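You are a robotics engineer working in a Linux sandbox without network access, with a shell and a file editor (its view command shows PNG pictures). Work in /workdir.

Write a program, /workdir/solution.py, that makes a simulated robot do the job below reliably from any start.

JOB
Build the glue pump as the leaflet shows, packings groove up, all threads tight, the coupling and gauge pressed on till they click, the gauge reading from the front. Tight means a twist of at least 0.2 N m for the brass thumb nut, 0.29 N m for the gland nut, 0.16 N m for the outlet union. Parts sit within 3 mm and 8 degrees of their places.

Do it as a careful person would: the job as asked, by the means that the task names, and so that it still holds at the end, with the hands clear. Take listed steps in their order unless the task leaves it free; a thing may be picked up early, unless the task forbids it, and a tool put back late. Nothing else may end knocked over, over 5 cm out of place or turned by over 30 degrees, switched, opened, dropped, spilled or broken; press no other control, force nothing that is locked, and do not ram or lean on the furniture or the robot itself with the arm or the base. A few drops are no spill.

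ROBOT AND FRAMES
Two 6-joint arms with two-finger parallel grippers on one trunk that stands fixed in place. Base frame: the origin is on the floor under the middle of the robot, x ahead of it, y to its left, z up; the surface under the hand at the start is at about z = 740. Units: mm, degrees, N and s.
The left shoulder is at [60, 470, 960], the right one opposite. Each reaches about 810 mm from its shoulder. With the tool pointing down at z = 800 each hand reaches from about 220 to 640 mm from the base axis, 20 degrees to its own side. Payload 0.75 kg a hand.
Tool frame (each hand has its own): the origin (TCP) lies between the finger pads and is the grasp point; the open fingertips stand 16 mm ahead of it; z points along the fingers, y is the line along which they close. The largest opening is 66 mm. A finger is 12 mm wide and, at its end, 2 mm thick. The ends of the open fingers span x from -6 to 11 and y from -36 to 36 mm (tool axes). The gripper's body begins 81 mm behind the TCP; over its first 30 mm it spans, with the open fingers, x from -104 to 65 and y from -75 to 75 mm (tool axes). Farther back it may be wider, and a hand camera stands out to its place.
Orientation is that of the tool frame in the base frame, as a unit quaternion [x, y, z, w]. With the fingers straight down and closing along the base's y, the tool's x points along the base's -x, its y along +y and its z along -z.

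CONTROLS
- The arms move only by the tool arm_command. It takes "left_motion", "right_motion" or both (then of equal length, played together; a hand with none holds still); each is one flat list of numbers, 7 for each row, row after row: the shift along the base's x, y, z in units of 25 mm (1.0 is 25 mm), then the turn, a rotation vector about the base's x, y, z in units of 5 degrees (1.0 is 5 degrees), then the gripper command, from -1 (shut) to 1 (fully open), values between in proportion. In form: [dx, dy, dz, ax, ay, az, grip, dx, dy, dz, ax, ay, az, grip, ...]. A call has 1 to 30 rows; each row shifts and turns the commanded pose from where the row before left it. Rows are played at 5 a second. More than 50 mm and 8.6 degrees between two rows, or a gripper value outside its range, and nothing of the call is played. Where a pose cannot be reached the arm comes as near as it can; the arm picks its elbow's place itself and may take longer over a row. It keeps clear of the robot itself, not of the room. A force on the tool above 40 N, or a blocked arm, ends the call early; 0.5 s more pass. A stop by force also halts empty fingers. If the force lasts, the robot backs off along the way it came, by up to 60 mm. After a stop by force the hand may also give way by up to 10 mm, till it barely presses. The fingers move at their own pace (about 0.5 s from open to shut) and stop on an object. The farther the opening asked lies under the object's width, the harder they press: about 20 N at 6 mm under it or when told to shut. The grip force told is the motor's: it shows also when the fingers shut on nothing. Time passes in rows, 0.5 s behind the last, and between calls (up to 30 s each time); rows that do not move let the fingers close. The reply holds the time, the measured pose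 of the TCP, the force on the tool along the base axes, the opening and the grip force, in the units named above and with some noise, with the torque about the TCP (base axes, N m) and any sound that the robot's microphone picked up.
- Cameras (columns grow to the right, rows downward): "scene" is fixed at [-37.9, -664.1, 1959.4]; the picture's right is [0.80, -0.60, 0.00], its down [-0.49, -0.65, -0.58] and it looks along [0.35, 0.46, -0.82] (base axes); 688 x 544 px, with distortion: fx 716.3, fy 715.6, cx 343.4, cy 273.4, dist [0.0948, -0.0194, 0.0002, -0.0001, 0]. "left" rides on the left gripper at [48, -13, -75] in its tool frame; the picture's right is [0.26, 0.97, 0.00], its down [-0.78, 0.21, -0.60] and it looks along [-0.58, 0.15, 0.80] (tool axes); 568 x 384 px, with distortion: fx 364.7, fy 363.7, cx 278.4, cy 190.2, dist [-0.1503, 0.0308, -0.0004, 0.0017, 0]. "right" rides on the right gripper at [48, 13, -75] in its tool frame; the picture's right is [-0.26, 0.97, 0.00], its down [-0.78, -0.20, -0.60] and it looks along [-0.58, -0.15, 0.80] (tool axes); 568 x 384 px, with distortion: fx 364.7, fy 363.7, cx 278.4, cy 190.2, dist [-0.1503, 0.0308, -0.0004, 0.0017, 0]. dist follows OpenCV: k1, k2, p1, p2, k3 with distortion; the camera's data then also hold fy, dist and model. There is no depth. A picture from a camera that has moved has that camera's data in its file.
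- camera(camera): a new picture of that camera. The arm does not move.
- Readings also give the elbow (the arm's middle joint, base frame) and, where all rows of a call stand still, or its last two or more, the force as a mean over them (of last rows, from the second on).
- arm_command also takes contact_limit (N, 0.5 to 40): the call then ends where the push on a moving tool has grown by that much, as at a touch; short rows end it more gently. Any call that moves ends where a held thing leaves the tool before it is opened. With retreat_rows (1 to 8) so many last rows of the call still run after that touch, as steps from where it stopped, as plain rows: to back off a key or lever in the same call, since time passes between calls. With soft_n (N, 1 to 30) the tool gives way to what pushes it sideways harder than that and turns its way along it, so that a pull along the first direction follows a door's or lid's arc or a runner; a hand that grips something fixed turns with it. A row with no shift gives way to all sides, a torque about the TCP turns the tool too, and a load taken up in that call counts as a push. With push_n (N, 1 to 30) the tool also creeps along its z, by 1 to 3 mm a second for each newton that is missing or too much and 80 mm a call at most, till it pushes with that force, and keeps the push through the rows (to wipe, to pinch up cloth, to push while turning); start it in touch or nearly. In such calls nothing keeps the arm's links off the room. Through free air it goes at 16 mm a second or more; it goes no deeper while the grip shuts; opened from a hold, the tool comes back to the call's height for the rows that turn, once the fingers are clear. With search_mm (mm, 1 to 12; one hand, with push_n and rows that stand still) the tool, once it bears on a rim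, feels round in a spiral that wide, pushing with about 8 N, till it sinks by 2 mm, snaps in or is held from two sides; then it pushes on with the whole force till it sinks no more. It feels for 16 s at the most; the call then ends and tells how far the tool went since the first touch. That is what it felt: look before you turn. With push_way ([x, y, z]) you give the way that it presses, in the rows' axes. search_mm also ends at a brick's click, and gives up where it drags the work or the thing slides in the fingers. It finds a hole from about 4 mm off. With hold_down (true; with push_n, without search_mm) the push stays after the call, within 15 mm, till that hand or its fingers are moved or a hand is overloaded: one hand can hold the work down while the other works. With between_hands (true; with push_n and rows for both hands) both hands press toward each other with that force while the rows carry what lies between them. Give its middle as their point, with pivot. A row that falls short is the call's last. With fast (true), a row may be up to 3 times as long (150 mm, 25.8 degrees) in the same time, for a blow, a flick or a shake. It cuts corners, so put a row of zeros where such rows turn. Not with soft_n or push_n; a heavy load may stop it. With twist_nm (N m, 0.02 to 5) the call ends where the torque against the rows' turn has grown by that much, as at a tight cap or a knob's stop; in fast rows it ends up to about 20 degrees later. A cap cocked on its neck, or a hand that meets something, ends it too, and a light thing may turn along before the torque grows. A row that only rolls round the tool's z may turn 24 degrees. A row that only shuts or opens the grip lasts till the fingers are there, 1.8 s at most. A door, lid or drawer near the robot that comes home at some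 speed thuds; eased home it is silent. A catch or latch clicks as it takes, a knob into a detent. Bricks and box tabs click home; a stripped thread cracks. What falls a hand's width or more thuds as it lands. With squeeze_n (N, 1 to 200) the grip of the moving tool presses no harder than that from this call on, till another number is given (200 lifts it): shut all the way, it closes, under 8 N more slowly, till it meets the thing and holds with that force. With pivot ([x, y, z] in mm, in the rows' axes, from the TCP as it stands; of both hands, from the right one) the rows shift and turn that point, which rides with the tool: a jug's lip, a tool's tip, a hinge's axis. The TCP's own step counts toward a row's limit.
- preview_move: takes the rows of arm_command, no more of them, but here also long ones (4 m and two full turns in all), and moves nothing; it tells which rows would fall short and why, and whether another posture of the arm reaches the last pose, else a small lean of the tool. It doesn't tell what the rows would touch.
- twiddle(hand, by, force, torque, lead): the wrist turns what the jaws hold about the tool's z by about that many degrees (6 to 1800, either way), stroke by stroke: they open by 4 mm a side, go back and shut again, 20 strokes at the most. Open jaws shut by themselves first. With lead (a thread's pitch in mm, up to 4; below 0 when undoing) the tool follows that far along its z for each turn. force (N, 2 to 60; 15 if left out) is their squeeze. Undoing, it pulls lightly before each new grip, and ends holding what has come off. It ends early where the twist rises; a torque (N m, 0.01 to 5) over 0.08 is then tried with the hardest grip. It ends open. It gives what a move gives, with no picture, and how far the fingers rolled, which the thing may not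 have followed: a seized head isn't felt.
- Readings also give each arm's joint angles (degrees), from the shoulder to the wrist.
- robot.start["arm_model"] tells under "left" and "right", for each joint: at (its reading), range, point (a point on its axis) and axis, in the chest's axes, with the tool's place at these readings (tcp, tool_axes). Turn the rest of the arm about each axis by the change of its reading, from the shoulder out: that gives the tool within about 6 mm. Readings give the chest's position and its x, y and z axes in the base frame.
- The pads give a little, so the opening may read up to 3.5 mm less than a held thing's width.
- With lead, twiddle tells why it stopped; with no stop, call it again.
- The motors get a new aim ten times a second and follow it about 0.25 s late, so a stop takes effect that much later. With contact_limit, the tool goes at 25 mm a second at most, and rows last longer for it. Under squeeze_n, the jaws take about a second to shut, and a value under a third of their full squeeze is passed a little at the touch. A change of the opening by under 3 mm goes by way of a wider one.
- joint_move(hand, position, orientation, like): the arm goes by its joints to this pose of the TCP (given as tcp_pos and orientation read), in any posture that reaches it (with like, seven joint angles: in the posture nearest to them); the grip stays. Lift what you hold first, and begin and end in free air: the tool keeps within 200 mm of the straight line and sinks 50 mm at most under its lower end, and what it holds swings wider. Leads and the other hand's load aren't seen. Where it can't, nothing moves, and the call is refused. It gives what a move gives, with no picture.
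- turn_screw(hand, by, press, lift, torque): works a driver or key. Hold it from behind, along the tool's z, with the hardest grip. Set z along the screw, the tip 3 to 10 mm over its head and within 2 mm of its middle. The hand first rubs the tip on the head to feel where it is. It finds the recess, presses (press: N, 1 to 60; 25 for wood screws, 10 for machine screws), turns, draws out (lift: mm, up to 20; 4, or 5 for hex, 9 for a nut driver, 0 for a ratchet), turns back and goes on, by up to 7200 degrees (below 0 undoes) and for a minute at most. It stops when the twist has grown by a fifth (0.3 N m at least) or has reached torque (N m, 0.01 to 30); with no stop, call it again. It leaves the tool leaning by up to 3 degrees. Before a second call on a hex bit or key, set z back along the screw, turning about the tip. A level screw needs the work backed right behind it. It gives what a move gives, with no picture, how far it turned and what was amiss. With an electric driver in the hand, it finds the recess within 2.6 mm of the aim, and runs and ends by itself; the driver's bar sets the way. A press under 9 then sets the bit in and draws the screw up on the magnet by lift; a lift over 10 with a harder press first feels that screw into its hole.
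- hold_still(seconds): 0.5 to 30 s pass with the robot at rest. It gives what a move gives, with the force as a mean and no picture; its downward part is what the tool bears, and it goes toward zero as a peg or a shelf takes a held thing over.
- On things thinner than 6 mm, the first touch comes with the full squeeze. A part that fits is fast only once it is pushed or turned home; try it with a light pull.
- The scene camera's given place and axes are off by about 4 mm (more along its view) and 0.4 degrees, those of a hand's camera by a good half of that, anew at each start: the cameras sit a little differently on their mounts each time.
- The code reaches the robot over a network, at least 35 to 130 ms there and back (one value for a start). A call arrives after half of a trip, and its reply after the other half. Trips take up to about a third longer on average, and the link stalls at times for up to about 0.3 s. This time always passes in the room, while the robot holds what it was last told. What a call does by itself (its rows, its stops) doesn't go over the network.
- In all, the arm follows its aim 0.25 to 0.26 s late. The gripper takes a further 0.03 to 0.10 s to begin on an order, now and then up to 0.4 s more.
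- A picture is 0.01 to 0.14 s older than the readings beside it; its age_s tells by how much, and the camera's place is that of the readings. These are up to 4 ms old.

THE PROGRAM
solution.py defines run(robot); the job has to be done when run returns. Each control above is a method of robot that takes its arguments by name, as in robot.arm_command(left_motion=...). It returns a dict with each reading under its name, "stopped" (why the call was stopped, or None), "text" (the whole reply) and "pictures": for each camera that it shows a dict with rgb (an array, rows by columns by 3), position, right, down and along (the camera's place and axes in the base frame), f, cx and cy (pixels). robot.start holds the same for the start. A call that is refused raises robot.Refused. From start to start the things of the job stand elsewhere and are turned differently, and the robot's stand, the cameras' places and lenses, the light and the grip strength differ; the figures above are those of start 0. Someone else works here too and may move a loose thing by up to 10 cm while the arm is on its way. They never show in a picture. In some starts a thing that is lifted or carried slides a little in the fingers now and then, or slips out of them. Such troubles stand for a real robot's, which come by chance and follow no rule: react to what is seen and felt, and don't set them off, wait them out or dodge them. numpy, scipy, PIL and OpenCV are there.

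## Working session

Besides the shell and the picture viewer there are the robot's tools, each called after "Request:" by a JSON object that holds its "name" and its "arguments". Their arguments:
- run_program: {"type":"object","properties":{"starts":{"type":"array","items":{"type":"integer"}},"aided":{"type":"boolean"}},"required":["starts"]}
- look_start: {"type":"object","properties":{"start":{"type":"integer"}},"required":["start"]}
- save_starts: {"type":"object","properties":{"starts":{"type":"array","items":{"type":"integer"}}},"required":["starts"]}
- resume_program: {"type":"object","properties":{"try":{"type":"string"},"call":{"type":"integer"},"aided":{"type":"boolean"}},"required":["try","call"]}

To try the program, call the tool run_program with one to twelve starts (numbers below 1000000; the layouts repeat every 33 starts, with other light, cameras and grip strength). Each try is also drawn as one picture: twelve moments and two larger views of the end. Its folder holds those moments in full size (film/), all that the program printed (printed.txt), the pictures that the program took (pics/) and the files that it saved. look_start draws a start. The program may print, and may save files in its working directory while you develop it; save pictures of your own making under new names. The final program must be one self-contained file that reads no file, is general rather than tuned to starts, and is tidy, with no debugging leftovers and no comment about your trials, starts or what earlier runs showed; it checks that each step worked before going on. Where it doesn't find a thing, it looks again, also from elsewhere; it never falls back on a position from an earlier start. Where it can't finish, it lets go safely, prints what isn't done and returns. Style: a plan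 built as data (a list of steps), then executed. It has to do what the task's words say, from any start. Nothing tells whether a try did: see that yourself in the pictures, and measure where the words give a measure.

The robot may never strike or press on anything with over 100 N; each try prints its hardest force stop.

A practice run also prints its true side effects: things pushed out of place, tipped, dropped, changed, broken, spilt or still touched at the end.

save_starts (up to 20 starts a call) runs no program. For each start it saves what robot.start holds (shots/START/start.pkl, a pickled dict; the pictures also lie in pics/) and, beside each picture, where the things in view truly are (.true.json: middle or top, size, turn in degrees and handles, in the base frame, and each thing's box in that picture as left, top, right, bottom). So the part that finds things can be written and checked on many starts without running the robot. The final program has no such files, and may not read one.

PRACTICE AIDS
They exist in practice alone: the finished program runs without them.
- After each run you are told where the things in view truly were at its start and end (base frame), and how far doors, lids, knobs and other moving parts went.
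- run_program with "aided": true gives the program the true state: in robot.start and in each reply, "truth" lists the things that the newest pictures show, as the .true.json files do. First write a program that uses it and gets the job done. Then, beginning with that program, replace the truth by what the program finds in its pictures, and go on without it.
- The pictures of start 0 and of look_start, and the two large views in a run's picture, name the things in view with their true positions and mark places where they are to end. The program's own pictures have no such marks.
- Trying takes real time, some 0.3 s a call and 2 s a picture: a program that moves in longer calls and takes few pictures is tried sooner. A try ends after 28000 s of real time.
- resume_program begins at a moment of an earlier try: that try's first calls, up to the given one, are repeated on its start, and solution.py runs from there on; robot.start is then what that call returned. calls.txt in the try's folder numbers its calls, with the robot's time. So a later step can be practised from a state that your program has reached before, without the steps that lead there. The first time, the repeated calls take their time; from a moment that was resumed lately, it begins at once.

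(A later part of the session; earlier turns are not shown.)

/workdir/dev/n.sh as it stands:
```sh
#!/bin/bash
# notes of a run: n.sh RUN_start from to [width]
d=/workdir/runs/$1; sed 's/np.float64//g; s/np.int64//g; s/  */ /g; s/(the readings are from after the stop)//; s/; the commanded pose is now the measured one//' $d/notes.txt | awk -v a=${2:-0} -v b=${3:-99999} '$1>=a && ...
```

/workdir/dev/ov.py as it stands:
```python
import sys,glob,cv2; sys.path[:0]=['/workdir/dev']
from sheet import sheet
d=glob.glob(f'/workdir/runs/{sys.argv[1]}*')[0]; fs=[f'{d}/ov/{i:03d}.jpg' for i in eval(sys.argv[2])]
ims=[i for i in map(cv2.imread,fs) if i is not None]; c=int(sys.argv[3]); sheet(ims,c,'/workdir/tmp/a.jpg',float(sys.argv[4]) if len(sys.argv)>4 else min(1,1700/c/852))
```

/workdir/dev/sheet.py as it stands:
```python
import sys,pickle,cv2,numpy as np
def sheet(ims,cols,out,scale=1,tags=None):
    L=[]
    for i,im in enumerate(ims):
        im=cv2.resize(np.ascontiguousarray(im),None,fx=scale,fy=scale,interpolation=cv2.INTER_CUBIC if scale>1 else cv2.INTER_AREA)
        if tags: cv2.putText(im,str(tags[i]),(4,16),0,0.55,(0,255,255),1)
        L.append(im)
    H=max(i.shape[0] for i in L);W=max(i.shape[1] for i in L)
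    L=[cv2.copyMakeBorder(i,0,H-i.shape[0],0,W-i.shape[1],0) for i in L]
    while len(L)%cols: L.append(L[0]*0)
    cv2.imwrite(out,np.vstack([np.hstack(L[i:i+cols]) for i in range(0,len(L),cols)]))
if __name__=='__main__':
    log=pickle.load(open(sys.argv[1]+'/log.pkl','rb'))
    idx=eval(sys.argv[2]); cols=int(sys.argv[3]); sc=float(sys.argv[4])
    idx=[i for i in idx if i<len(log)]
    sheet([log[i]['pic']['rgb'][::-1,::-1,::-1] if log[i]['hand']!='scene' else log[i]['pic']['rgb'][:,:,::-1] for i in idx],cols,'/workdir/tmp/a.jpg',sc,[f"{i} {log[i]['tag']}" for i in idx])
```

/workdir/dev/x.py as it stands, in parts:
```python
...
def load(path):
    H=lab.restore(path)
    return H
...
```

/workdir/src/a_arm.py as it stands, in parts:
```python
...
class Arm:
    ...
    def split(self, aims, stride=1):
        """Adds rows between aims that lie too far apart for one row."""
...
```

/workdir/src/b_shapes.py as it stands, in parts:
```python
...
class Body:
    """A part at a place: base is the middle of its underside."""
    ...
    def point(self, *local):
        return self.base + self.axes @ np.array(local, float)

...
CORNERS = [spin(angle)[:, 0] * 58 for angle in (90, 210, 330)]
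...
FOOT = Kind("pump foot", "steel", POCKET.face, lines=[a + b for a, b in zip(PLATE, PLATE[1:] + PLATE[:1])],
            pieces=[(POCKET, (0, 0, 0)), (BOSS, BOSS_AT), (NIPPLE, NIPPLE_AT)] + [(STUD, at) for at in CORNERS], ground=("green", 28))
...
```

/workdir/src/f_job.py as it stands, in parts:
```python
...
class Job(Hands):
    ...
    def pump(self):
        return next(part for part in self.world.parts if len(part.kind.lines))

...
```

View /workdir/tmp/a.jpg

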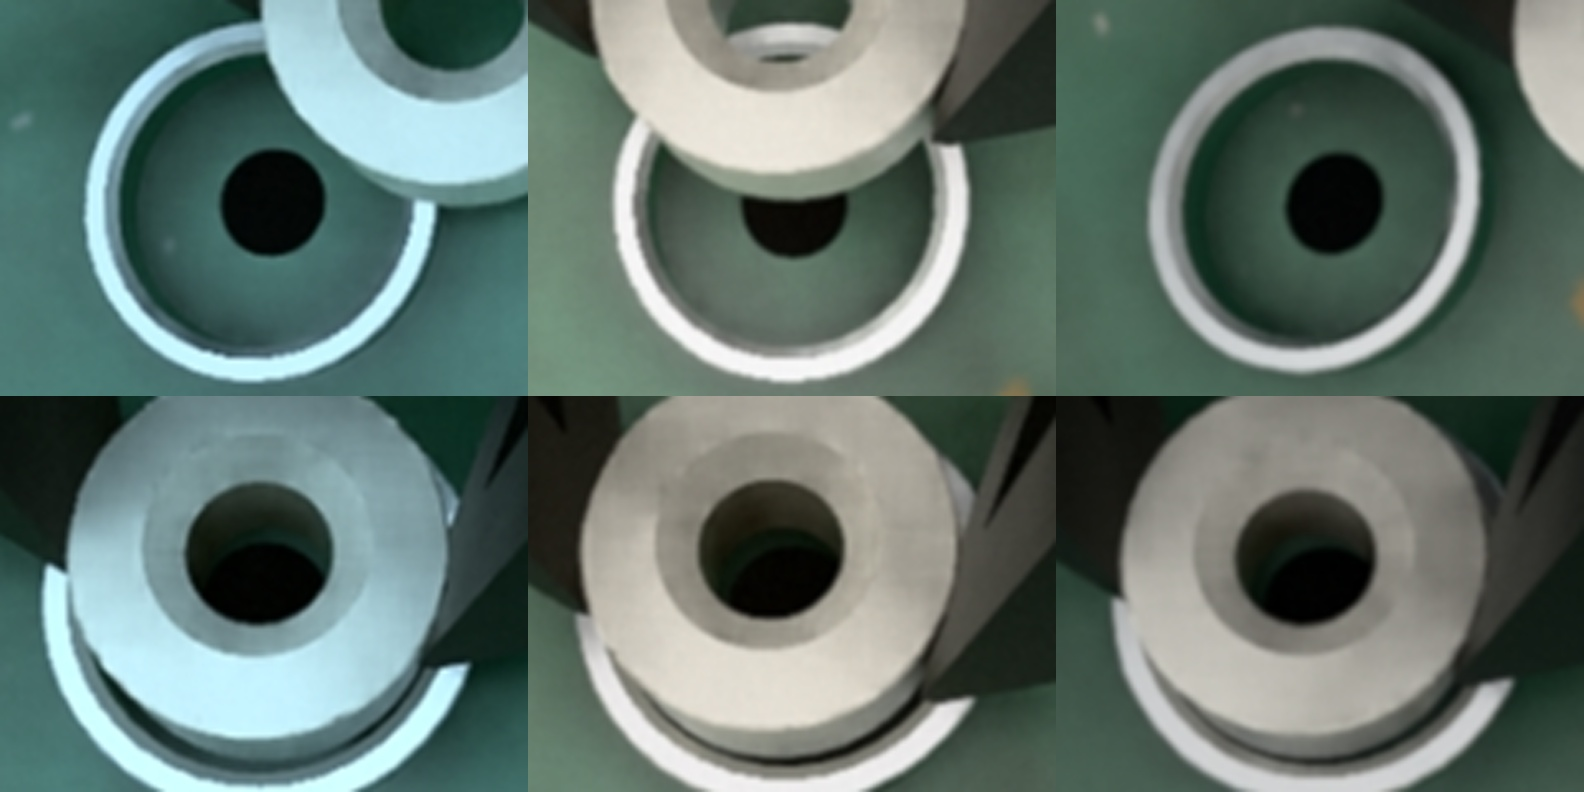

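```bash
cd /workdir; for s in 1 2 3 6 8 12 13 20; do echo "== $s"; bash dev/n.sh 029_start$s 0 240 190 | awk '/plan/{f=1} f{print} /DONE step=1 /{exit}' | grep "plan\|grip\|held\|down\|push\|FAILED\|inspect" | sed 's/\[valve seat[^]]*\][^]]*\]//; s/F=\[[^]]*\]//; s/cost=.*//; s/\[pump foot.*d=/d=/; s/all=.*truth//' | cut -c1-100 | head -9; done
```

```text
== 1
45 plan kind=valve seat arm=left lean=-12 
51 grip opening=28.30 force=24.60 miss=[-1.6 -1.3 -0.1]
56 held  moved=[0.9 0.3 0.1] tilt=[-0.1 -0.7 -0.1] #2
61 down d=[ 1.2 -0.3 1.8]  op=28.20
62 push d=[ 1.2 -0.3 1.8]  op=28.20
69 inspect  d=[ 0.3 -0.2 -0.6] =seat
== 2
45 plan kind=valve seat arm=left lean=-12 
52 plan kind=valve seat arm=left lean=-12 
60 grip opening=28.60 force=32.70 miss=[-2.2 -0.5 -2.1]
66 held  moved=[-0.2 -0.7 0.4] tilt=[-0.3 -0.3 -0.5] #4
76 FAILED entry truth=seat(420,140,33 t1 y-70) #6
82 held  moved=[-0.1 0.0 0.2] tilt=[ 0.0 -0.2 0.0] #7
90 FAILED entry truth=seat(420,140,33 t1 y-70) #9
96 held  moved=[0.3 0.0 0.7] tilt=[-0.2 1.2 -0.3] #10
108 FAILED entry truth=seat(420,140,31 t1 y-74) #12
== 3
45 plan kind=valve seat arm=left lean=-12 
53 grip opening=28.30 force=21.60 miss=[ 1.3 0.1 -1.0]
59 held  moved=[-0.2 0.5 -0.4] tilt=[ 0.2 -0.5 0.3] #2
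67 down d=[ 0.4 -0.7 2.9]  op=28.30
68 push d=[ 0.3 -0.7 2.9]  op=28.30
71 FAILED entry truth=seat(431,55,31 t1 y20) #4
77 held  moved=[ 0.0 -0.0 -0.0] tilt=[ 0.1 -0.0 0.1] #5
85 down d=[ 1.1 -1.8 3.0]  op=28.30
86 push d=[ 1.0 -1.8 3.0]  op=28.30
== 6
45 plan kind=valve seat arm=left lean=-12 
52 grip opening=28.20 force=32.80 miss=[ 0.2 -0.2 0.2]
57 held  moved=[-0.6 0.3 0.1] tilt=[-0.0 -0.9 -0.1] #2
66 down d=[ 0.5 -0.5 2.5]  op=28.20
67 push d=[ 0.4 -0.7 2.3]  op=28.20
70 FAILED entry truth=seat(454,80,31 t1 y94) #4
76 held  moved=[-0.0 -0.0 0.1] tilt=[ 0.0 -0.0 0.0] #5
85 down d=[ 0.6 -0.9 2.2]  op=28.20
86 push d=[ 0.6 -1.1 2.1]  op=28.20
== 8
45 plan kind=valve seat arm=left lean=-12 
53 grip opening=28.70 force=21.20 miss=[-0.5 -1.1 0.1]
58 held  moved=[ 1.2 0.4 -0.4] tilt=[ 0.1 -0.1 0.3] #2
70 down d=[0.4 0.7 2.3]  op=28.40
71 push d=[0.6 0.5 1.9]  op=28.40
78 inspect  d=[ 0.0 -0.3 -0.6] =sea
== 12
45 plan kind=valve seat arm=left lean=-12 
53 grip opening=28.10 force=33.50 miss=[-0.2 0.3 0.2]
58 held  moved=[-0.2 0.7 -0.2] tilt=[-0.1 -0.6 -0.3] #2
65 down d=[ 0.2 -0.6 1.8]  op=28.10
66 push d=[ 0.5 -0.2 1.6]  op=28.10
73 inspect  d=[ 0.4 0.0 -1.1] =sea
== 13
45 plan kind=valve seat arm=left lean=-12 
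52 grip opening=28.50 force=26.60 miss=[-0.0 -0.5 -0.3]
57 held  moved=[ 0.1 0.3 -0.1] tilt=[ 0.1 -1.0 0.2] #2
66 FAILED entry truth=seat(408,116,33 t1 y93) #4
72 held  moved=[0.3 0.0 0.0] tilt=[-0.1 -0.0 -0.1] #5
80 down d=[-0.7 -1.0 2.7]  op=28.50
81 push d=[-0.7 -0.9 2.7]  op=28.50
89 inspect  d=[-0.0 -0.5 -0.7] =seat
== 20
45 plan kind=valve seat arm=left lean=-12 
54 grip opening=28.80 force=26.80 miss=[-1.2 -1.2 0.8]
59 held  moved=[-1.6 0.1 -1.5] tilt=[ 0.2 -1.1 0.4] #2
69 FAILED entry truth=seat(438,83,31 t1 y-5) #4
75 held  moved=[ 0.1 -0.0 -0.1] tilt=[0.1 0.2 0.1] #5
84 FAILED entry truth=seat(438,83,31 t2 y-5) #7
90 held  moved=[0.4 0.0 0.0] tilt=[-0.0 2.2 -0.1] #8
99 down d=[-0.0 -1.0 1.7]  op=28.80
100 push d=[ 0.2 -1.0 1.8]  op=28.80
```

```bash
cd /workdir; python3 - <<'E'
import cv2,numpy as np,pickle,sys
sys.path[:0]=['dev','src']
import lab
from f_job import *
for run,a,n in (('2',5,6),('2',11,12),('3',3,4),('3',6,7),('6',3,4),('13',3,4),('20',3,4),('20',6,7)):
    _,_,bodies=pickle.load(open(f'runs/029_start{run}/ov/{a:03d}.pkl','rb'))
    tag,view,_=pickle.load(open(f'runs/029_start{run}/ov/{n:03d}.pkl','rb'))
    p=Body(FOOT,bodies[0][1],bodies[0][2])
    print(run,tag,[ (p.point(x,y,121)-view.at)@view.hand for x,y,_ in CORNERS], view.at[2]-740)
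E
ls runs | tail -40 | tr '\n' ' '; ls tmp | head -80 | tr '\n' ' '
```

```text
2 FAILED entry [array([ 45.0,  51.0, -65.0]), array([ 53.7, -49.1, -63.0]), array([-35.2,  -6.8, -83.0])] 48.1084584645115
2 FAILED entry [array([ 43.3,  50.6, -68.1]), array([ 52.3, -49.5, -65.3]), array([-37.2,  -7.6, -83.6])] 46.54566677385617
3 FAILED entry [array([ 67.7, -37.6, -61.8]), array([-27.9, -16.5, -84.1]), array([ 37.5,  58.0, -68.3])] 46.00463597772955
3 FAILED entry [array([ 67.0, -38.1, -61.8]), array([-28.5, -17.0, -84.7]), array([ 36.9,  57.5, -68.5])] 45.78300550764732
6 FAILED entry [array([ 64.7,  40.5, -59.1]), array([ 36.1, -55.4, -67.1]), array([-30.6,  18.2, -81.9])] 48.344727905974764
13 FAILED entry [array([ 47.9,  52.5, -63.6]), array([ 57.0, -47.6, -61.5]), array([-31.8,  -5.6, -82.8])] 46.97964071231684
20 FAILED entry [array([ 47.6,  50.2, -65.6]), array([ 55.7, -49.8, -61.6]), array([-32.5,  -7.4, -84.2])] 46.71822169689676
20 FAILED entry [array([ 46.0,  51.2, -65.8]), array([ 55.1, -48.8, -62.4]), array([-33.8,  -7.1, -83.9])] 46.70553277303793
010_start0 011_start0 012_start0 013_start1 013_start5 013_start7 014_start14 014_start16 014_start19 014_start25 014_start26 014_start28 014_start3 014_start32 014_start5 014_start9 015_start19 016_start19 017_start19 018_start19 019_start19 020_start19 021_start19 022_start19 022_start3 023_start19 024_start19 024_start3 025_start19 026_start19 027_start19 028_start19 029_start1 029_start12 029_start13 029_start2 029_start20 029_start3 029_start6 029_start8 BA.pkl a.jpg a.png an.py b.jpg ba.py cal1.py cal_14.pkl cal_16.pkl cal_19.pkl cal_25.pkl cal_26.pkl cal_28.pkl cal_32.pkl cal_5.pkl cal_9.pkl col.py cov.py err_14.pkl err_16.pkl err_25.pkl err_5.pkl fing.py fr.py fr2.py geo.py grip.py k.py kfit.py lay.py m1.txt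 m2.txt map14.png map16.png map19.png map25.png map26.png map28.png map32.png map5.png map9.png notes.txt o1 o2 ob_14.pkl ob_16.pkl ob_19.pkl ob_25.pkl ob_26.pkl ob_28.pkl ob_32.pkl ob_5.pkl ob_9.pkl off.py s1.py sc0.jpg sc12.jpg sc18.jpg sc24.jpg sc30.jpg sc6.jpg st.py t1.py t2.py t3.py t4.py t5.py t6.py t7.py tip14left.png tip14right.png tip16left.png tip16right.png tip19left.png tip19right.png tip25left.png tip25right.png tip26left.png tip26right.png tip28left.png 
```

```bash
cd /workdir; show(){ bash dev/n.sh 029_start$1 0 9999 200 | awk -v k="$2" -v n=$3 '$0 ~ "plan kind="k{f=1} f{print} $0 ~ "DONE step="n" "{exit}' | grep -v "trim\|pump \[" | sed 's/\[pump[^]]*\] \(s[0-9.]*\)[^]]*\]/\1/; s/\[[a-z][a-z ]* \[[^]]*\] \(s[0-9.]*\)[^]]*\]/\1/; s/cost=.*//; s/all=.*truth//' | cut -c1-110 | head -${4:-30}; }; show 3 piston 6 22; echo; show 20 piston 6 22; echo; show 8 "top casting" 7 22; echo; show 1 "support ring" 11 20
```

```text
275 plan kind=piston arm=left lean=8 
280 pick s0.70 moved=[-0.5 0.3 -0.0] yaw=0.00 #37
284 grip opening=11.20 force=21.90 miss=[ 1.3 -0.3 0.3]
289 held s0.81 moved=[-0.7 0.3 0.2] tilt=[-0.0 -0.0 0.0] #38
298 hover d=[ 1.0 -0.8 6.4] F=[ 7.9 -9.6 0.8] op=11.20
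299 sunk d=[-0.0 1.4 -4.8] F=[-5.2 7.1 1.2] op=11.20
300 down d=[ 1.0 -0.2 2.2] F=[ 1.8 -2.4 5.0] op=11.20
301 push d=[ 2.3 -1.3 0.9] F=[-3.8 6.5 9.1] op=11.20
303 FAILED entry truth=piston(432,53,116 t0 y124) #40
309 held s0.80 moved=[ 1.3 0.0 -0.1] tilt=[-0.0 0.9 0.0] #41
318 hover d=[ 1.3 -1.8 12.3] F=[-5.0 4.5 -3.8] op=11.20
319 sunk d=[ 0.7 0.6 -4.4] F=[-0.3 0.7 2.6] op=11.20
320 down d=[ 2.0 -1.3 4.4] F=[ 13.0 -13.4 0.6] op=11.20
321 push d=[ 1.3 -1.2 1.2] F=[-0.9 2.8 9.0] op=11.20
328 DONE step=6 clock=570.00

239 plan kind=piston arm=left lean=8 
243 pick s0.61 moved=[ 0.2 -0.5 0.0] yaw=0.00 #33
249 grip opening=10.80 force=26.90 miss=[-1.5 0.9 -1.0]
254 held s0.69 moved=[-0.1 -0.2 -1.0] tilt=[-0.3 -0.4 0.4] #34
264 hover d=[ 2.6 -2.6 17.3] F=[-8.0 8.8 -6.8] op=10.80
265 sunk d=[-1.9 0.9 -8.4] F=[-19.0 18.4 -5.3] op=10.80
266 down d=[-0.9 -0.5 0.1] F=[ 19.1 -19.7 -0.2] op=10.80
267 push d=[-1.0 -0.5 0.3] F=[ 1.4 -4.6 11.7] op=10.80
269 FAILED entry truth=piston(440,83,118 t0 y-53) #36
275 held s0.70 moved=[ 1.8 0.5 -0.5] tilt=[-0.5 0.4 0.6] #37
285 hover d=[ 0.8 -1.1 6.7] F=[-11.9 12.8 -7.4] op=10.80
286 sunk d=[-1.1 1.1 -6.8] F=[-6.6 6.3 -0.5] op=10.80
287 down d=[ 1.0 -0.9 0.6] F=[ 5.7 -5.9 10.2] op=10.80
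288 push d=[ 0.1 -0.7 0.5] F=[ 2.0 -4.3 13.3] op=10.80
295 DONE step=6 clock=524.60

246 plan kind=top casting arm=left lean=0 
249 pick s0.42 moved=[ 0.5 0.1 -0.0] yaw=-146.95 #30
253 grip opening=34.60 force=21.90 miss=[-1.1 0.7 0.2]
258 held s0.56 moved=[-1.5 0.5 0.5] tilt=[-0.2 -0.7 -0.1] #31
263 hover d=[ 0.1 -0.4 5.9] F=[ 0.1 0.1 -3.8] op=34.60
264 sunk d=[-0.3 0.6 -6.6] F=[-14.1 11.0 -4.0] op=34.60
267 hover d=[ 0.8 -0.3 5.5] F=[ 4.0 -0.8 -1.4] op=34.60
268 sunk d=[ 1.1 -0.5 -1.5] F=[-15.5 12.1 2.8] op=34.60
270 wiggled d=[ 1.7 -1.7 -2.7] F=[ 1.1 -0.8 7.7] op=34.60
272 wiggled d=[ 1.7 -2.6 -4.2] F=[-9.0 6.2 1.7] op=34.60
273 down d=[ 5.1 -3.4 13.6] F=[13.0 -7.9 20.1] op=36.00
274 push d=[ 5.1 -3.4 13.7] F=[ 1.2 0.7 13.0] op=36.00
275 wiggled d=[ 4.7 -3.0 13.6] F=[ 4.6 -2.4 14.8] op=35.60
277 FAILED entry truth=casting(486,188,128 t10 y-83) #33
283 held s0.36 moved=[ 1.1 0.3 -1.2] tilt=[-0.4 0.5 -0.9] #34
288 hover d=[ 0.3 -0.3 5.7] F=[ 1.4 -0.3 -5.1] op=34.60
289 sunk d=[-0.5 1.8 -6.9] F=[-12.2 7.2 -1.8] op=34.60
299 hover d=[ 0.5 -0.1 7.3] F=[-11.7 8.2 -6.1] op=34.60
300 sunk d=[ 1.0 -0.3 -4.5] F=[-9.4 4.7 3.2] op=34.60
301 down d=[0.7 0.3 2.0] F=[ 2.1 -1.0 7.8] op=34.60
302 push d=[-0.1 1.2 -3.2] F=[-1.7 2.9 11.5] op=34.60
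309 DONE step=7 clock=511.90

702 plan kind=support ring arm=right lean=43 
707 pick s0.62 moved=[-0.1 1.0 -0.0] yaw=0.00 #54
711 grip opening=25.00 force=25.00 miss=[-0.3 0.3 2.1]
716 held s0.75 moved=[-1.6 -0.3 1.6] tilt=[ 0.0 -0.3 -0.2] #55
719 hover d=[ 0.1 -0.2 2.6] F=[3.3 3.0 0.7] op=25.00
720 sunk d=[ 0.9 -0.8 -1.6] F=[-6.0 -8.2 3.4] op=25.00
722 wiggled d=[ 0.7 -0.6 -5.6] F=[-10.2 -17.0 -0.8] op=25.00
723 down d=[1.4 0.5 5.0] F=[4.4 5.6 7.1] op=25.00
724 FAILED entry truth=ring(429,98,143 t6 y-146) #57
730 held s0.75 moved=[-0.4 -0.0 0.3] tilt=[ 0.0 -1.9 -0.1] #58
734 hover d=[0.2 0.4 4.9] F=[ -7.4 -11.7 -1.4] op=25.00
735 sunk d=[ 0.4 1.4 -3.7] F=[-2.5 -3.9 3.6] op=25.00
736 down d=[0.4 0.9 1.5] F=[4.7 5.6 5.7] op=25.00
742 DONE step=11 clock=1158.70
```

```bash
cd /workdir; awk '$1>=243 && $1<=290' runs/029_start20/follow.txt | python3 -c "
import sys
for l in sys.stdin:
    w=l.split(); d={k.split('=')[0]:k.split('=')[1].split(',') for k in w[3:]}
    print(w[0],w[2],*[k+'='+','.join(d[k][1:3]) for k in ('want','got','lead','sag','fr','q')])
"; bash dev/n.sh 029_start20 254 290 120 | grep trim
```

```text
244 n4 want=7.81,-6.47 got=8.06,-6.63 lead=-0.37,-0.46 sag=-1.36,-0.07 fr=1.14,0.47 q=21.73,99.81
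247 n5 want=2.57,1.42 got=2.71,1.37 lead=-0.36,0.45 sag=-1.39,-0.06 fr=1.12,0.48 q=24.46,101.00
248 n1 want=0.11,0.05 got=0.22,0.09 lead=-0.36,0.38 sag=-1.41,-0.07 fr=1.11,0.47 q=24.68,101.10
250 n4 want=-2.08,-1.05 got=-1.62,-1.03 lead=-2.72,-0.57 sag=-1.69,-0.08 fr=1.24,0.48 q=23.09,100.08
251 n6 want=-9.12,-12.79 got=-9.11,-12.98 lead=-2.64,-0.37 sag=-1.69,-0.00 fr=1.24,0.46 q=13.98,87.10
252 n17 want=15.85,-24.41 got=15.35,-23.63 lead=-0.08,-1.25 sag=-1.49,-0.32 fr=1.37,0.56 q=29.33,63.47
253 n2 want=0.91,3.13 got=1.52,2.64 lead=-0.84,0.74 sag=-1.64,-0.14 fr=1.28,0.69 q=30.85,66.11
255 n4 want=5.71,-8.37 got=6.16,-9.54 lead=-0.99,0.34 sag=-1.74,0.10 fr=1.22,0.54 q=37.01,56.57
256 n3 want=-0.20,2.94 got=-0.14,2.52 lead=-3.25,1.06 sag=-1.76,0.20 fr=1.24,0.62 q=36.87,59.09
265 n10 want=2.42,0.00 got=2.68,0.00 lead=-0.99,0.39 sag=-1.76,0.20 fr=1.24,0.62 q=39.60,56.89
266 n7 want=-1.30,7.52 got=-1.56,7.97 lead=-2.97,0.37 sag=-1.76,0.20 fr=1.24,0.62 q=38.04,64.86
271 n4 want=-0.43,-1.18 got=-0.19,-1.45 lead=-3.47,-0.14 sag=-1.76,0.20 fr=1.24,0.62 q=37.81,62.10
272 n4 want=-1.03,-11.42 got=-0.94,-12.00 lead=-0.80,0.17 sag=-1.78,0.34 fr=1.23,0.53 q=36.87,50.10
273 n5 want=-5.32,9.57 got=-5.62,9.77 lead=-2.84,0.68 sag=-1.70,0.29 fr=1.17,0.49 q=31.25,59.87
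274 n2 want=0.62,4.05 got=0.42,4.01 lead=-0.48,0.83 sag=-1.67,0.30 fr=1.20,0.50 q=31.67,63.88
276 n4 want=4.86,-6.02 got=5.02,-6.45 lead=-0.80,0.23 sag=-1.69,0.39 fr=1.18,0.43 q=36.69,57.42
277 n3 want=0.10,2.19 got=0.21,1.95 lead=-0.80,1.06 sag=-1.71,0.43 fr=1.17,0.46 q=36.90,59.37
286 n6 want=1.32,0.00 got=1.30,0.20 lead=-0.71,0.32 sag=-1.71,0.43 fr=1.17,0.46 q=38.22,59.18
287 n7 want=0.07,5.31 got=-0.02,5.40 lead=-0.63,0.80 sag=-1.71,0.43 fr=1.17,0.46 q=38.20,64.58
264 trim tries=8 miss=[-0.3 0.2]
285 trim tries=8 miss=[0.2 0.1]
```

```bash
cd /workdir; cat > dev/s.sh <<'E'
#!/bin/bash
# s.sh RUN "kind" stepno [lines] [width]
bash /workdir/dev/n.sh $1 0 99999 330 | awk -v k="$2" -v n=$3 'n>1 && $0 ~ "DONE step="(n-1)" "{f=1;next} n==1{f=1} f{print} $0 ~ "DONE step="n" "{exit}' | grep -v "trim tries=[0-2]\|pump \[pump" | sed 's/\[pump[a-z ]* \[[^]]*\] \(s[0-9.]*\)[^]]*\]/P\1/; s/\[[a-z][a-z ]* \[[^]]*\] \(s[0-9.]*\) \(v[0-9.]*\)\]/\1 \2/; s/cost=((\([0-9]*\)[^,]*,/c\1/; s/all=.*truth//; s/least=.*//' | cut -c1-${5:-125} | head -${4:-30}
E
bash dev/s.sh 029_start12 x 2; echo; bash dev/s.sh 029_start6 x 17 14; python3 dev/ov.py 029_start12 "[6,7,8,9]" 2
```

```text
73 plan kind=large ball arm=left lean=43 c27 (288), (132)) relay=[290.0 590.0 740.0] 
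77 pick s0.28 v1.00 moved=[-4.7 17.6 0.0] yaw=-0.01 #6
81 search s0.00 v0.00 merits=[(0.31)] #7
81 plan kind=large ball arm=left lean=-12 c54 (132), (84)) relay=None 
85 pick s0.69 v1.00 moved=[-0.7 -0.6 -0.0] yaw=0.00 #8
88 grip opening=17.20 force=33.30 miss=[-1.9 2.1 -4.7]
93 aim Ps0.70 s0.00 v0.00 moved=[0.4 0.1 0.4] yaw=0.00 #9
96 down d=[0.2 0.2 3.3] F=[ 3.2 -1.0 12.6] op=17.20
102 inspect s0.36 v1.00 Ps0.63 d=[-0.1 -0.1 -0.6] = #11
102 DONE step=2 clock=184.80

1022 plan kind=small ball arm=left lean=29 c40 (300), (252)) relay=None 
1025 pick s0.46 v1.00 moved=[-4.7 7.0 0.0] yaw=0.02 #95
1030 grip opening=0.00 force=25.80 miss=[ 0.6 -2.3 1.7]
1031 TROUBLE why=the fingers did not close on the small ball
1032 plan kind=small ball arm=left lean=29 c36 (288), (252)) relay=None 
1036 pick s0.01 v1.00 moved=[ 0.8 -1.3 0.0] yaw=0.02 #96
1042 search merits=[] #97
1045 search merits=[] #98
1048 search merits=[] #99
1051 search merits=[] #100
1054 search merits=[] #101
1054 TROUBLE why=the small ball was not found
1054 plan kind=small ball arm=left lean=29 c36 (288), (252)) relay=None 
1059 pick s0.01 v1.00 moved=[-0.8 -0.5 -0.0] yaw=0.02 #102
```

```bash
cd /workdir; python3 - <<'E'
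import cv2,numpy as np,sys
sys.path[:0]=['dev']
from sheet import sheet
fs=['029_start12/ov/006','029_start12/ov/008','029_start12/ov/009','029_start6/ov/095']
sheet([cv2.imread(f'runs/{f}.jpg') for f in fs],2,'tmp/a.jpg',0.95)
E
grep -h "ball" runs/029_start12/printed.txt runs/029_start6/printed.txt | head; awk '$1>=82 && $1<=90' runs/029_start12/follow.txt | cut -c1-330
```

```text
Not done: coupling, small ball, outlet union, gauge
the fingers did not close on the small ball; trying again
the small ball was not found; trying again
the small ball was not found; trying again
the small ball was not found
Not done: small ball, outlet union, gauge
83 l n32 want=-0.97,2.16,6.61,3.17,-32.72,165.03 daim=-1.27,1.90,7.60,3.29,-33.05,165.09 got=-1.00,2.75,6.40,3.20,-32.07,165.00 lead=-0.11,0.31,-2.11,0.20,0.47,-0.23 sag=0.02,-0.67,-1.45,0.17,0.52,-0.12 fr=0.15,1.41,0.80,0.04,0.37,0.13 q=32.68,49.89,43.21,4.49,77.91,159.00
84 l n4 want=0.04,4.16,9.17,0.27,-14.33,-0.80 daim=0.04,4.55,10.63,0.29,-14.65,-0.83 got=-0.09,4.76,9.21,0.60,-14.12,-1.20 lead=0.02,0.10,-0.69,-0.12,-0.06,0.14 sag=0.02,-0.79,-1.47,0.08,0.44,-0.04 fr=0.15,1.37,0.79,0.04,0.45,0.09 q=32.58,54.64,52.42,5.09,63.80,157.80
86 l n3 want=-0.15,-1.69,7.60,-0.02,-6.74,-0.39 daim=-0.30,-4.15,7.61,-0.02,-6.68,-0.67 got=-0.18,-1.44,7.41,0.01,-6.67,-0.60 lead=-0.10,-2.60,-0.49,-0.14,-0.07,0.08 sag=0.03,-0.87,-1.42,0.08,0.43,-0.00 fr=0.15,1.45,0.83,0.04,0.46,0.09 q=32.41,53.20,59.82,5.10,57.12,157.20
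87 l n4 want=-0.00,1.63,0.10,0.08,-1.72,-0.14 daim=-0.00,4.73,-0.00,0.35,-1.69,-0.31 got=-0.02,2.17,0.32,-0.01,-1.81,-0.20 lead=-0.08,-0.04,-0.81,0.21,0.05,-0.03 sag=0.03,-0.95,-1.46,0.10,0.44,0.01 fr=0.15,1.38,0.79,0.06,0.45,0.09 q=32.38,55.37,60.14,5.09,55.31,157.00
89 l n4 want=0.00,-2.05,-0.06,-0.10,2.10,0.18 daim=0.00,-4.57,-1.55,-0.07,2.93,0.00 got=0.01,-2.23,-0.24,0.00,2.24,0.50 lead=0.10,-2.38,-2.07,-0.06,0.75,-0.23 sag=0.03,-0.84,-1.35,0.07,0.41,-0.12 fr=0.15,1.37,0.78,0.08,0.43,0.09 q=32.20,53.14,59.86,5.30,57.55,157.20
90 l n6 want=0.00,-8.34,-9.26,-0.53,17.56,1.25 daim=0.00,-8.38,-9.31,-0.48,17.65,1.45 got=0.12,-8.55,-9.17,-0.59,17.65,1.40 lead=-0.02,-2.21,-2.22,0.05,0.75,-0.18 sag=0.03,-0.77,-1.38,0.09,0.40,-0.15 fr=0.15,1.35,0.79,0.07,0.41,0.09 q=32.33,44.59,50.69,4.71,75.20,158.60
```

View /workdir/tmp/a.jpg

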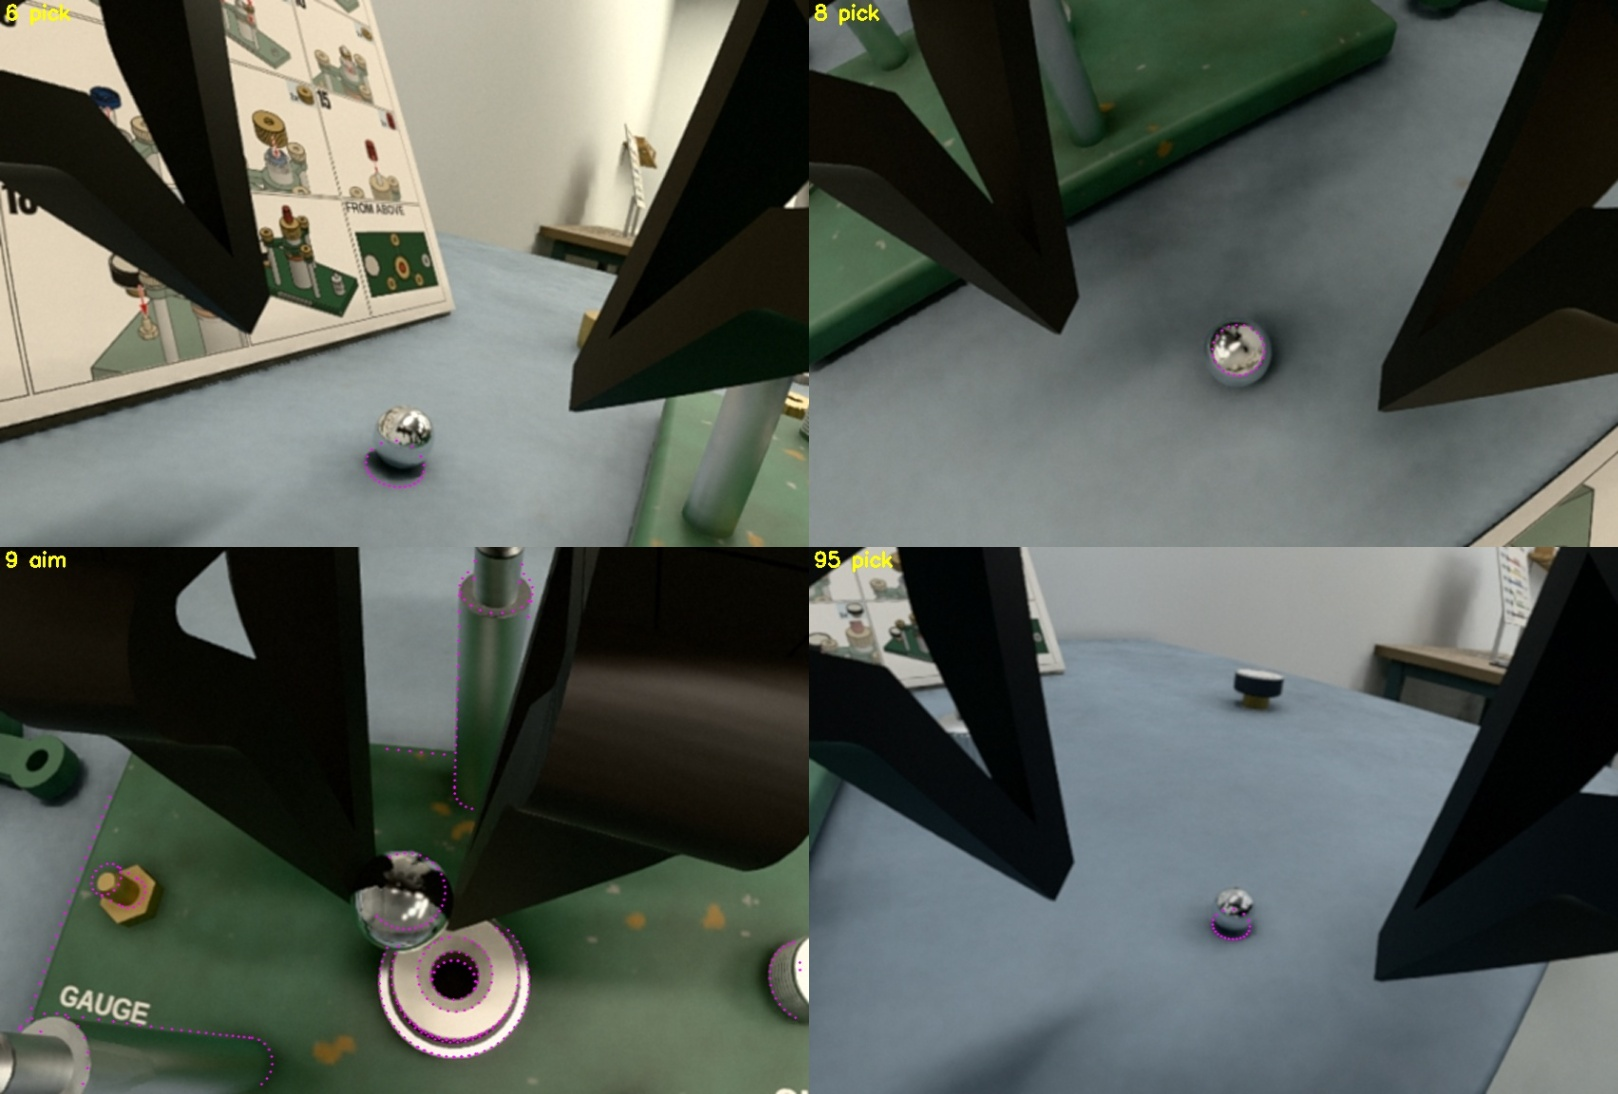

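```bash
cd /workdir; bash dev/s.sh 029_start3 x 12 30; echo; bash dev/s.sh 029_start6 x 12 8;  bash dev/s.sh 029_start6 x 13 6; bash dev/s.sh 029_start6 x 14 6; echo; bash dev/s.sh 029_start6 x 16 30
```

```text
871 plan kind=blue packing arm=right lean=36 c32 (168), (132)) relay=None 
876 pick s0.52 v1.00 moved=[-0.3 0.2 -0.0] yaw=0.00 #74
881 grip opening=25.00 force=22.10 miss=[-1.1 0.1 1.4]
886 held s0.37 v0.79 moved=[-1.1 0.0 0.9] tilt=[ 0.0 -0.7 -0.3] #75
886 aim Ps0.40 s0.00 v0.00 moved=[ 0.2 1.4 -0.0] yaw=-0.00 #76
897 trim tries=8 miss=[0.3 0.5]
897 hover d=[-0.1 -0.4 4.3] F=[-2.7 -3.1 -1.0] op=25.00
898 sunk d=[ 0.4 0.4 -4.3] F=[ -9.7 -12.3 0.7] op=25.00
899 down d=[ 0.6 -0.2 0.3] F=[2.4 3.0 6.5] op=25.00
905 inspect s0.29 v0.63 Ps0.51 d=[-0.1 0.0 8.8] =packing(431,55,119 t0 y-98) #78
905 DONE step=12 clock=1514.30

766 plan kind=blue packing arm=right lean=43 c40 (108), (252)) relay=None 
769 pick s0.63 v1.00 moved=[ 0.3 -0.1 -0.0] yaw=0.00 #63
775 grip opening=24.80 force=33.00 miss=[1.6 1.4 1.4]
780 held s0.48 v0.79 moved=[-1.3 0.2 1.4] tilt=[ 0.0 -0.6 -0.3] #64
780 aim Ps0.64 s0.00 v0.00 moved=[1.5 2.3 0.3] yaw=-0.00 #65
782 hover d=[0.0 0.7 7.1] F=[1.7 3.7 5.5] op=24.80
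783 sunk d=[-0.1 -1.7 -6.0] F=[0.9 3.5 5.2] op=24.80
784 down d=[-1.0 -0.2 1.9] F=[ 0.7 -0.7 5.4] op=24.80
790 plan kind=white packing arm=right lean=43 c38 (288), (252)) relay=None 
793 pick s0.72 v1.00 moved=[0.5 0.4 0.0] yaw=0.00 #68
797 grip opening=24.30 force=33.20 miss=[1.1 1.7 1.9]
802 held s0.59 v0.77 moved=[-2.0 -0.2 1.8] tilt=[ 0.0 -0.5 -0.1] #69
802 aim Ps0.60 s0.00 v0.00 moved=[1.2 2.1 0.1] yaw=-0.00 #70
804 hover d=[0.1 0.4 3.9] F=[-4.5 -6.6 -1.8] op=24.10
812 plan kind=blue packing arm=right lean=43 c40 (300), (252)) relay=None 
815 pick s0.62 v1.00 moved=[ 0.4 1.8 -0.0] yaw=-0.00 #73
825 trim tries=8 miss=[-1.9 -2.0]
828 grip opening=0.00 force=24.00 miss=[5.4 6.0 1.0]
829 TROUBLE why=the fingers did not close on the blue packing
830 plan kind=blue packing arm=right lean=43 c40 (300), (252)) relay=None 

965 plan kind=coupling arm=right lean=0 c1 (24), (60)) relay=[310.0 -30.0 740.0] 
970 pick s0.63 v1.00 moved=[-0.2 -0.1 -0.0] yaw=-0.00 #88
975 grip opening=20.90 force=32.80 miss=[ 0.9 -0.1 -1.2]
985 plan kind=coupling arm=left lean=15 c12 (288), (156)) relay=None 
991 pick s0.48 v1.00 moved=[ 0.3 0.7 -0.0] yaw=-0.00 #89
996 trim tries=4 miss=[0.4 1.0]
998 grip opening=20.70 force=33.20 miss=[-2.7 2.1 -0.7]
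1003 held s0.63 v0.64 moved=[-1.5 0.7 0.7] tilt=[-0.3 -0.7 0.7] #90
1003 aim Ps0.66 s0.00 v0.00 moved=[-1.9 4.0 0.4] yaw=-0.00 #91
1007 hover d=[-0.1 0.3 0.3] F=[-7.5 7.2 -4.7] op=20.70
1008 sunk d=[ 1.0 0.5 -3.9] F=[0.4 0.0 5.2] op=20.70
1009 down d=[ 1.1 -0.6 1.2] F=[ 17.1 -17.1 0.3] op=20.70
1010 press 3.0 d=[ 0.6 -0.4 2.6] F=[ 6.6 -7.5 9.4] op=20.70
1011 press 5.5 d=[-0.1 0.7 0.6] F=[ 7.9 -7.8 12.8] op=20.70
1012 press 8.0 d=[-0.4 0.9 0.0] F=[ 9.9 -9.5 19.8] op=20.70
1013 press 10.5 d=[-1.2 1.5 -1.7] F=[ 3.9 -1.3 18.3] op=20.70
1014 press 13.0 d=[-3.4 3.9 -7.0] F=[11.5 -8.5 26.7] op=19.00
1015 pressed truth= heard=[] #92
1022 inspect s0.39 v1.00 Ps0.56 d=[-0.2 0.3 -2.4] = #94
1022 DONE step=16 clock=1688.50
```

```bash
cd /workdir; bash dev/s.sh 029_start3 x 14 30; echo;  bash dev/s.sh 029_start3 x 15 45; python3 - <<'E'
import cv2,numpy as np,sys
sys.path[:0]=['dev']
from sheet import sheet
fs=['029_start6/ov/091','029_start6/ov/092','029_start6/ov/094','029_start3/ov/076']
sheet([cv2.imread(f'runs/{f}.jpg') for f in fs],2,'tmp/a.jpg',0.95)
E
```

```text
928 plan kind=blue packing arm=right lean=36 c32 (288), (132)) relay=None 
931 pick s0.53 v1.00 moved=[-0.3 0.1 -0.0] yaw=-0.00 #84
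936 grip opening=0.00 force=14.50 miss=[4.3 5.9 1.6]
937 TROUBLE why=the fingers did not close on the blue packing
937 plan kind=blue packing arm=right lean=36 c32 (288), (132)) relay=None 
941 pick s0.41 v1.00 moved=[ 8.4 -15.2 0.0] yaw=-0.00 #85
946 grip opening=24.30 force=21.90 miss=[1.1 2.5 1.2]
951 held s0.38 v0.85 moved=[-7.7 0.7 5.1] tilt=[ 0.1 -1.7 -0.5] #86
951 aim Ps0.34 s0.00 v0.00 moved=[0.0 1.1 0.1] yaw=-0.00 #87
955 hover d=[0.1 0.1 4.4] F=[-5.6 -6.3 -2.6] op=24.30
956 sunk d=[ 1.1 0.8 -1.2] F=[-8.8 -9.0 4.1] op=24.30
958 wiggled d=[ 0.0 0.9 -6.7] F=[-4.8 -3.6 1.8] op=24.30
959 down d=[1.3 2.5 5.1] F=[4.9 5.3 7.0] op=24.30
960 FAILED entry truth=packing(431,55,119 t0 y-97) packing(430,54,146 t10 y42) #88
966 held s0.29 v0.87 moved=[-2.1 -1.5 1.5] tilt=[ 0.1 -2.8 -0.7] #89
966 aim Ps0.36 s0.00 v0.00 moved=[0.1 1.1 0.2] yaw=0.00 #90
968 hover d=[0.1 0.1 4.8] F=[2.9 3.5 5.7] op=24.30
969 sunk d=[-0.8 0.1 -3.7] F=[-5.2 -6.9 5.4] op=24.30
970 down d=[ 3.2 4.8 17.1] F=[ 4.9 6.0 13.7] op=24.30
971 FAILED entry truth=packing(431,56,119 t0 y-97) packing(430,55,160 t35 y39) #91
977 held s0.23 v0.87 moved=[ 0.6 0.4 -0.3] tilt=[-0.1 -1.0 0.3] #92
977 aim Ps0.40 s0.00 v0.00 moved=[-0.3 0.9 0.1] yaw=0.00 #93
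988 trim tries=8 miss=[-1.3 0.8]
988 hover d=[1.4 0.0 6.3] F=[ 5.2 5.6 -0.2] op=24.30
989 sunk d=[ 0.4 -0.1 -5.5] F=[0.8 1.6 4.8] op=24.30
990 down d=[ 2.8 3.5 15.0] F=[ 6.5 6.1 17.0] op=24.10
991 FAILED entry truth=packing(431,56,119 t0 y-97) packing(429,53,160 t55 y31) #94
993 TROUBLE why=the blue packing did not go on
1003 plan kind=blue packing arm=right lean=36 c32 (276), (132)) relay=None 
1007 pick s0.53 v1.00 moved=[ 2.8 0.8 -0.0] yaw=-0.00 #95

1038 plan kind=gland nut arm=right lean=29 c33 (0), (132)) relay=None 
1041 pick s0.67 v1.00 moved=[0.7 0.3 0.0] yaw=0.00 #100
1047 grip opening=44.30 force=22.00 miss=[1.2 3.0 0.5]
1052 held s0.77 v0.78 moved=[-0.9 0.1 -0.0] tilt=[-0.2 0.4 1.1] #101
1052 aim Ps0.48 s0.00 v0.00 moved=[-1.1 -0.1 0.1] yaw=-0.00 #102
1058 trim tries=4 miss=[-0.0 -0.4]
1058 hover d=[0.2 0.6 4.3] F=[13.0 15.7 1.8] op=44.30
1059 sunk d=[-0.1 -0.3 -3.3] F=[-2.2 -2.0 2.2] op=44.30
1061 wiggled d=[-0.0 -0.0 -5.8] F=[ -9.0 -11.1 -1.0] op=44.30
1062 down d=[0.0 0.3 1.3] F=[3.0 2.5 5.3] op=44.30
1064 strokes cost=43.08 arm=left lean=0 first=396 last=216
1070 nut s0.73 v0.94 Ps0.00 moved=[-0.6 1.4 0.3] truth=nut(431,56,140 t0 y134) #103
1080 trim tries=8 miss=[-1.8 2.0]
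1086 stroke turned=180.00 twists=0.09/0.00 0.10/0.00 op=44.30 d=[0.0 0.0 2.0] c=[-0.0 0.5 -0.8]
1091 stroke turned=360.00 twists=0.09/-0.00 0.08/-0.03 op=44.30 d=[0.6 0.5 0.9] c=[-0.0 0.7 -1.5]
1096 stroke turned=540.00 twists=0.14/0.04 0.14/0.03 op=44.10 d=[-0.7 -0.5 -3.2] c=[ 0.1 0.6 -2.3]
1101 stroke turned=720.00 twists=0.09/-0.00 0.09/-0.01 op=44.10 d=[-0.2 -0.1 -1.5] c=[-0.2 0.9 -3.0]
1106 stroke turned=900.00 twists=0.07/-0.03 0.04/-0.06 op=44.30 d=[-0.6 -0.5 0.0] c=[-0.0 0.7 -3.8]
1111 stroke turned=1080.00 twists=0.09/-0.00 0.08/-0.02 op=44.10 d=[-0.3 -0.2 -1.7] c=[-0.1 0.6 -4.5]
1120 stroke turned=1260.00 twists=0.07/0.00 0.09/0.00 0.09/-0.01 0.09/0.00 0.08/0.00 0.07/-0.03 op=44.30 d=[0.1 0.1 1.1] c=[-
1129 stroke turned=1440.00 twists=0.06/-0.01 0.06/-0.03 0.09/-0.00 0.09/0.00 0.12/0.05 0.23/0.12 op=44.30 d=[-1.0 -0.8 -0.9] 
1133 stroke turned=1470.00 twists=0.61/0.54 op=45.00 d=[-0.4 -0.4 -1.2] c=[-0.3 0.8 -6.0]
1137 stroke turned=1500.00 twists=0.63/0.55 op=45.00 d=[ 0.3 -0.4 0.1] c=[-0.2 0.7 -6.0]
1141 TROUBLE why=the left arm was stopped: stopped in row 5 (left hand): the force on the tool passed its limit at 40 N 
1142 strokes cost=35.08 arm=left lean=0 first=396 last=216
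1147 nut s0.73 v0.94 Ps0.00 moved=[-1.3 1.6 -4.7] truth=nut(431,56,134 t0 y114) #104
1157 trim tries=8 miss=[1.6 0.1]
1167 stroke turned=1710.00 twists=0.59/0.00 0.68/0.00 0.60/0.00 0.32/0.00 0.31/0.00 0.30/0.00 op=44.30 d=[1.1 0.8 1.0] c=[-0.
1176 stroke turned=1890.00 twists=0.25/-0.34 0.25/-0.43 0.07/-0.53 0.16/-0.16 0.47/0.16 0.10/-0.20 op=35.50 d=[14.6 11.1 0.3]
1181 TROUBLE why=the left arm was stopped: stopped in row 5 (left hand): the force on the tool passed its limit at 40 N 
1182 strokes cost=35.08 arm=left lean=0 first=396 last=216
1187 nut s0.72 v0.90 Ps0.00 moved=[ 1.3 0.0 -4.5] truth=nut(433,54,134 t0 y106) #105
1199 stroke turned=2130.00 twists=0.13/0.00 0.16/0.00 0.07/0.00 0.22/0.00 0.40/0.00 -0.02/0.00 op=36.50 d=[14.1 10.5 0.8] c=[
1202 tightened rises=[] turned=2130.00
1206 inspect s0.78 v0.94 Ps0.51 d=[-0.3 0.2 0.5] =nut(433,54,134 t0 y104) #107
1206 DONE step=15 clock=2008.80
```

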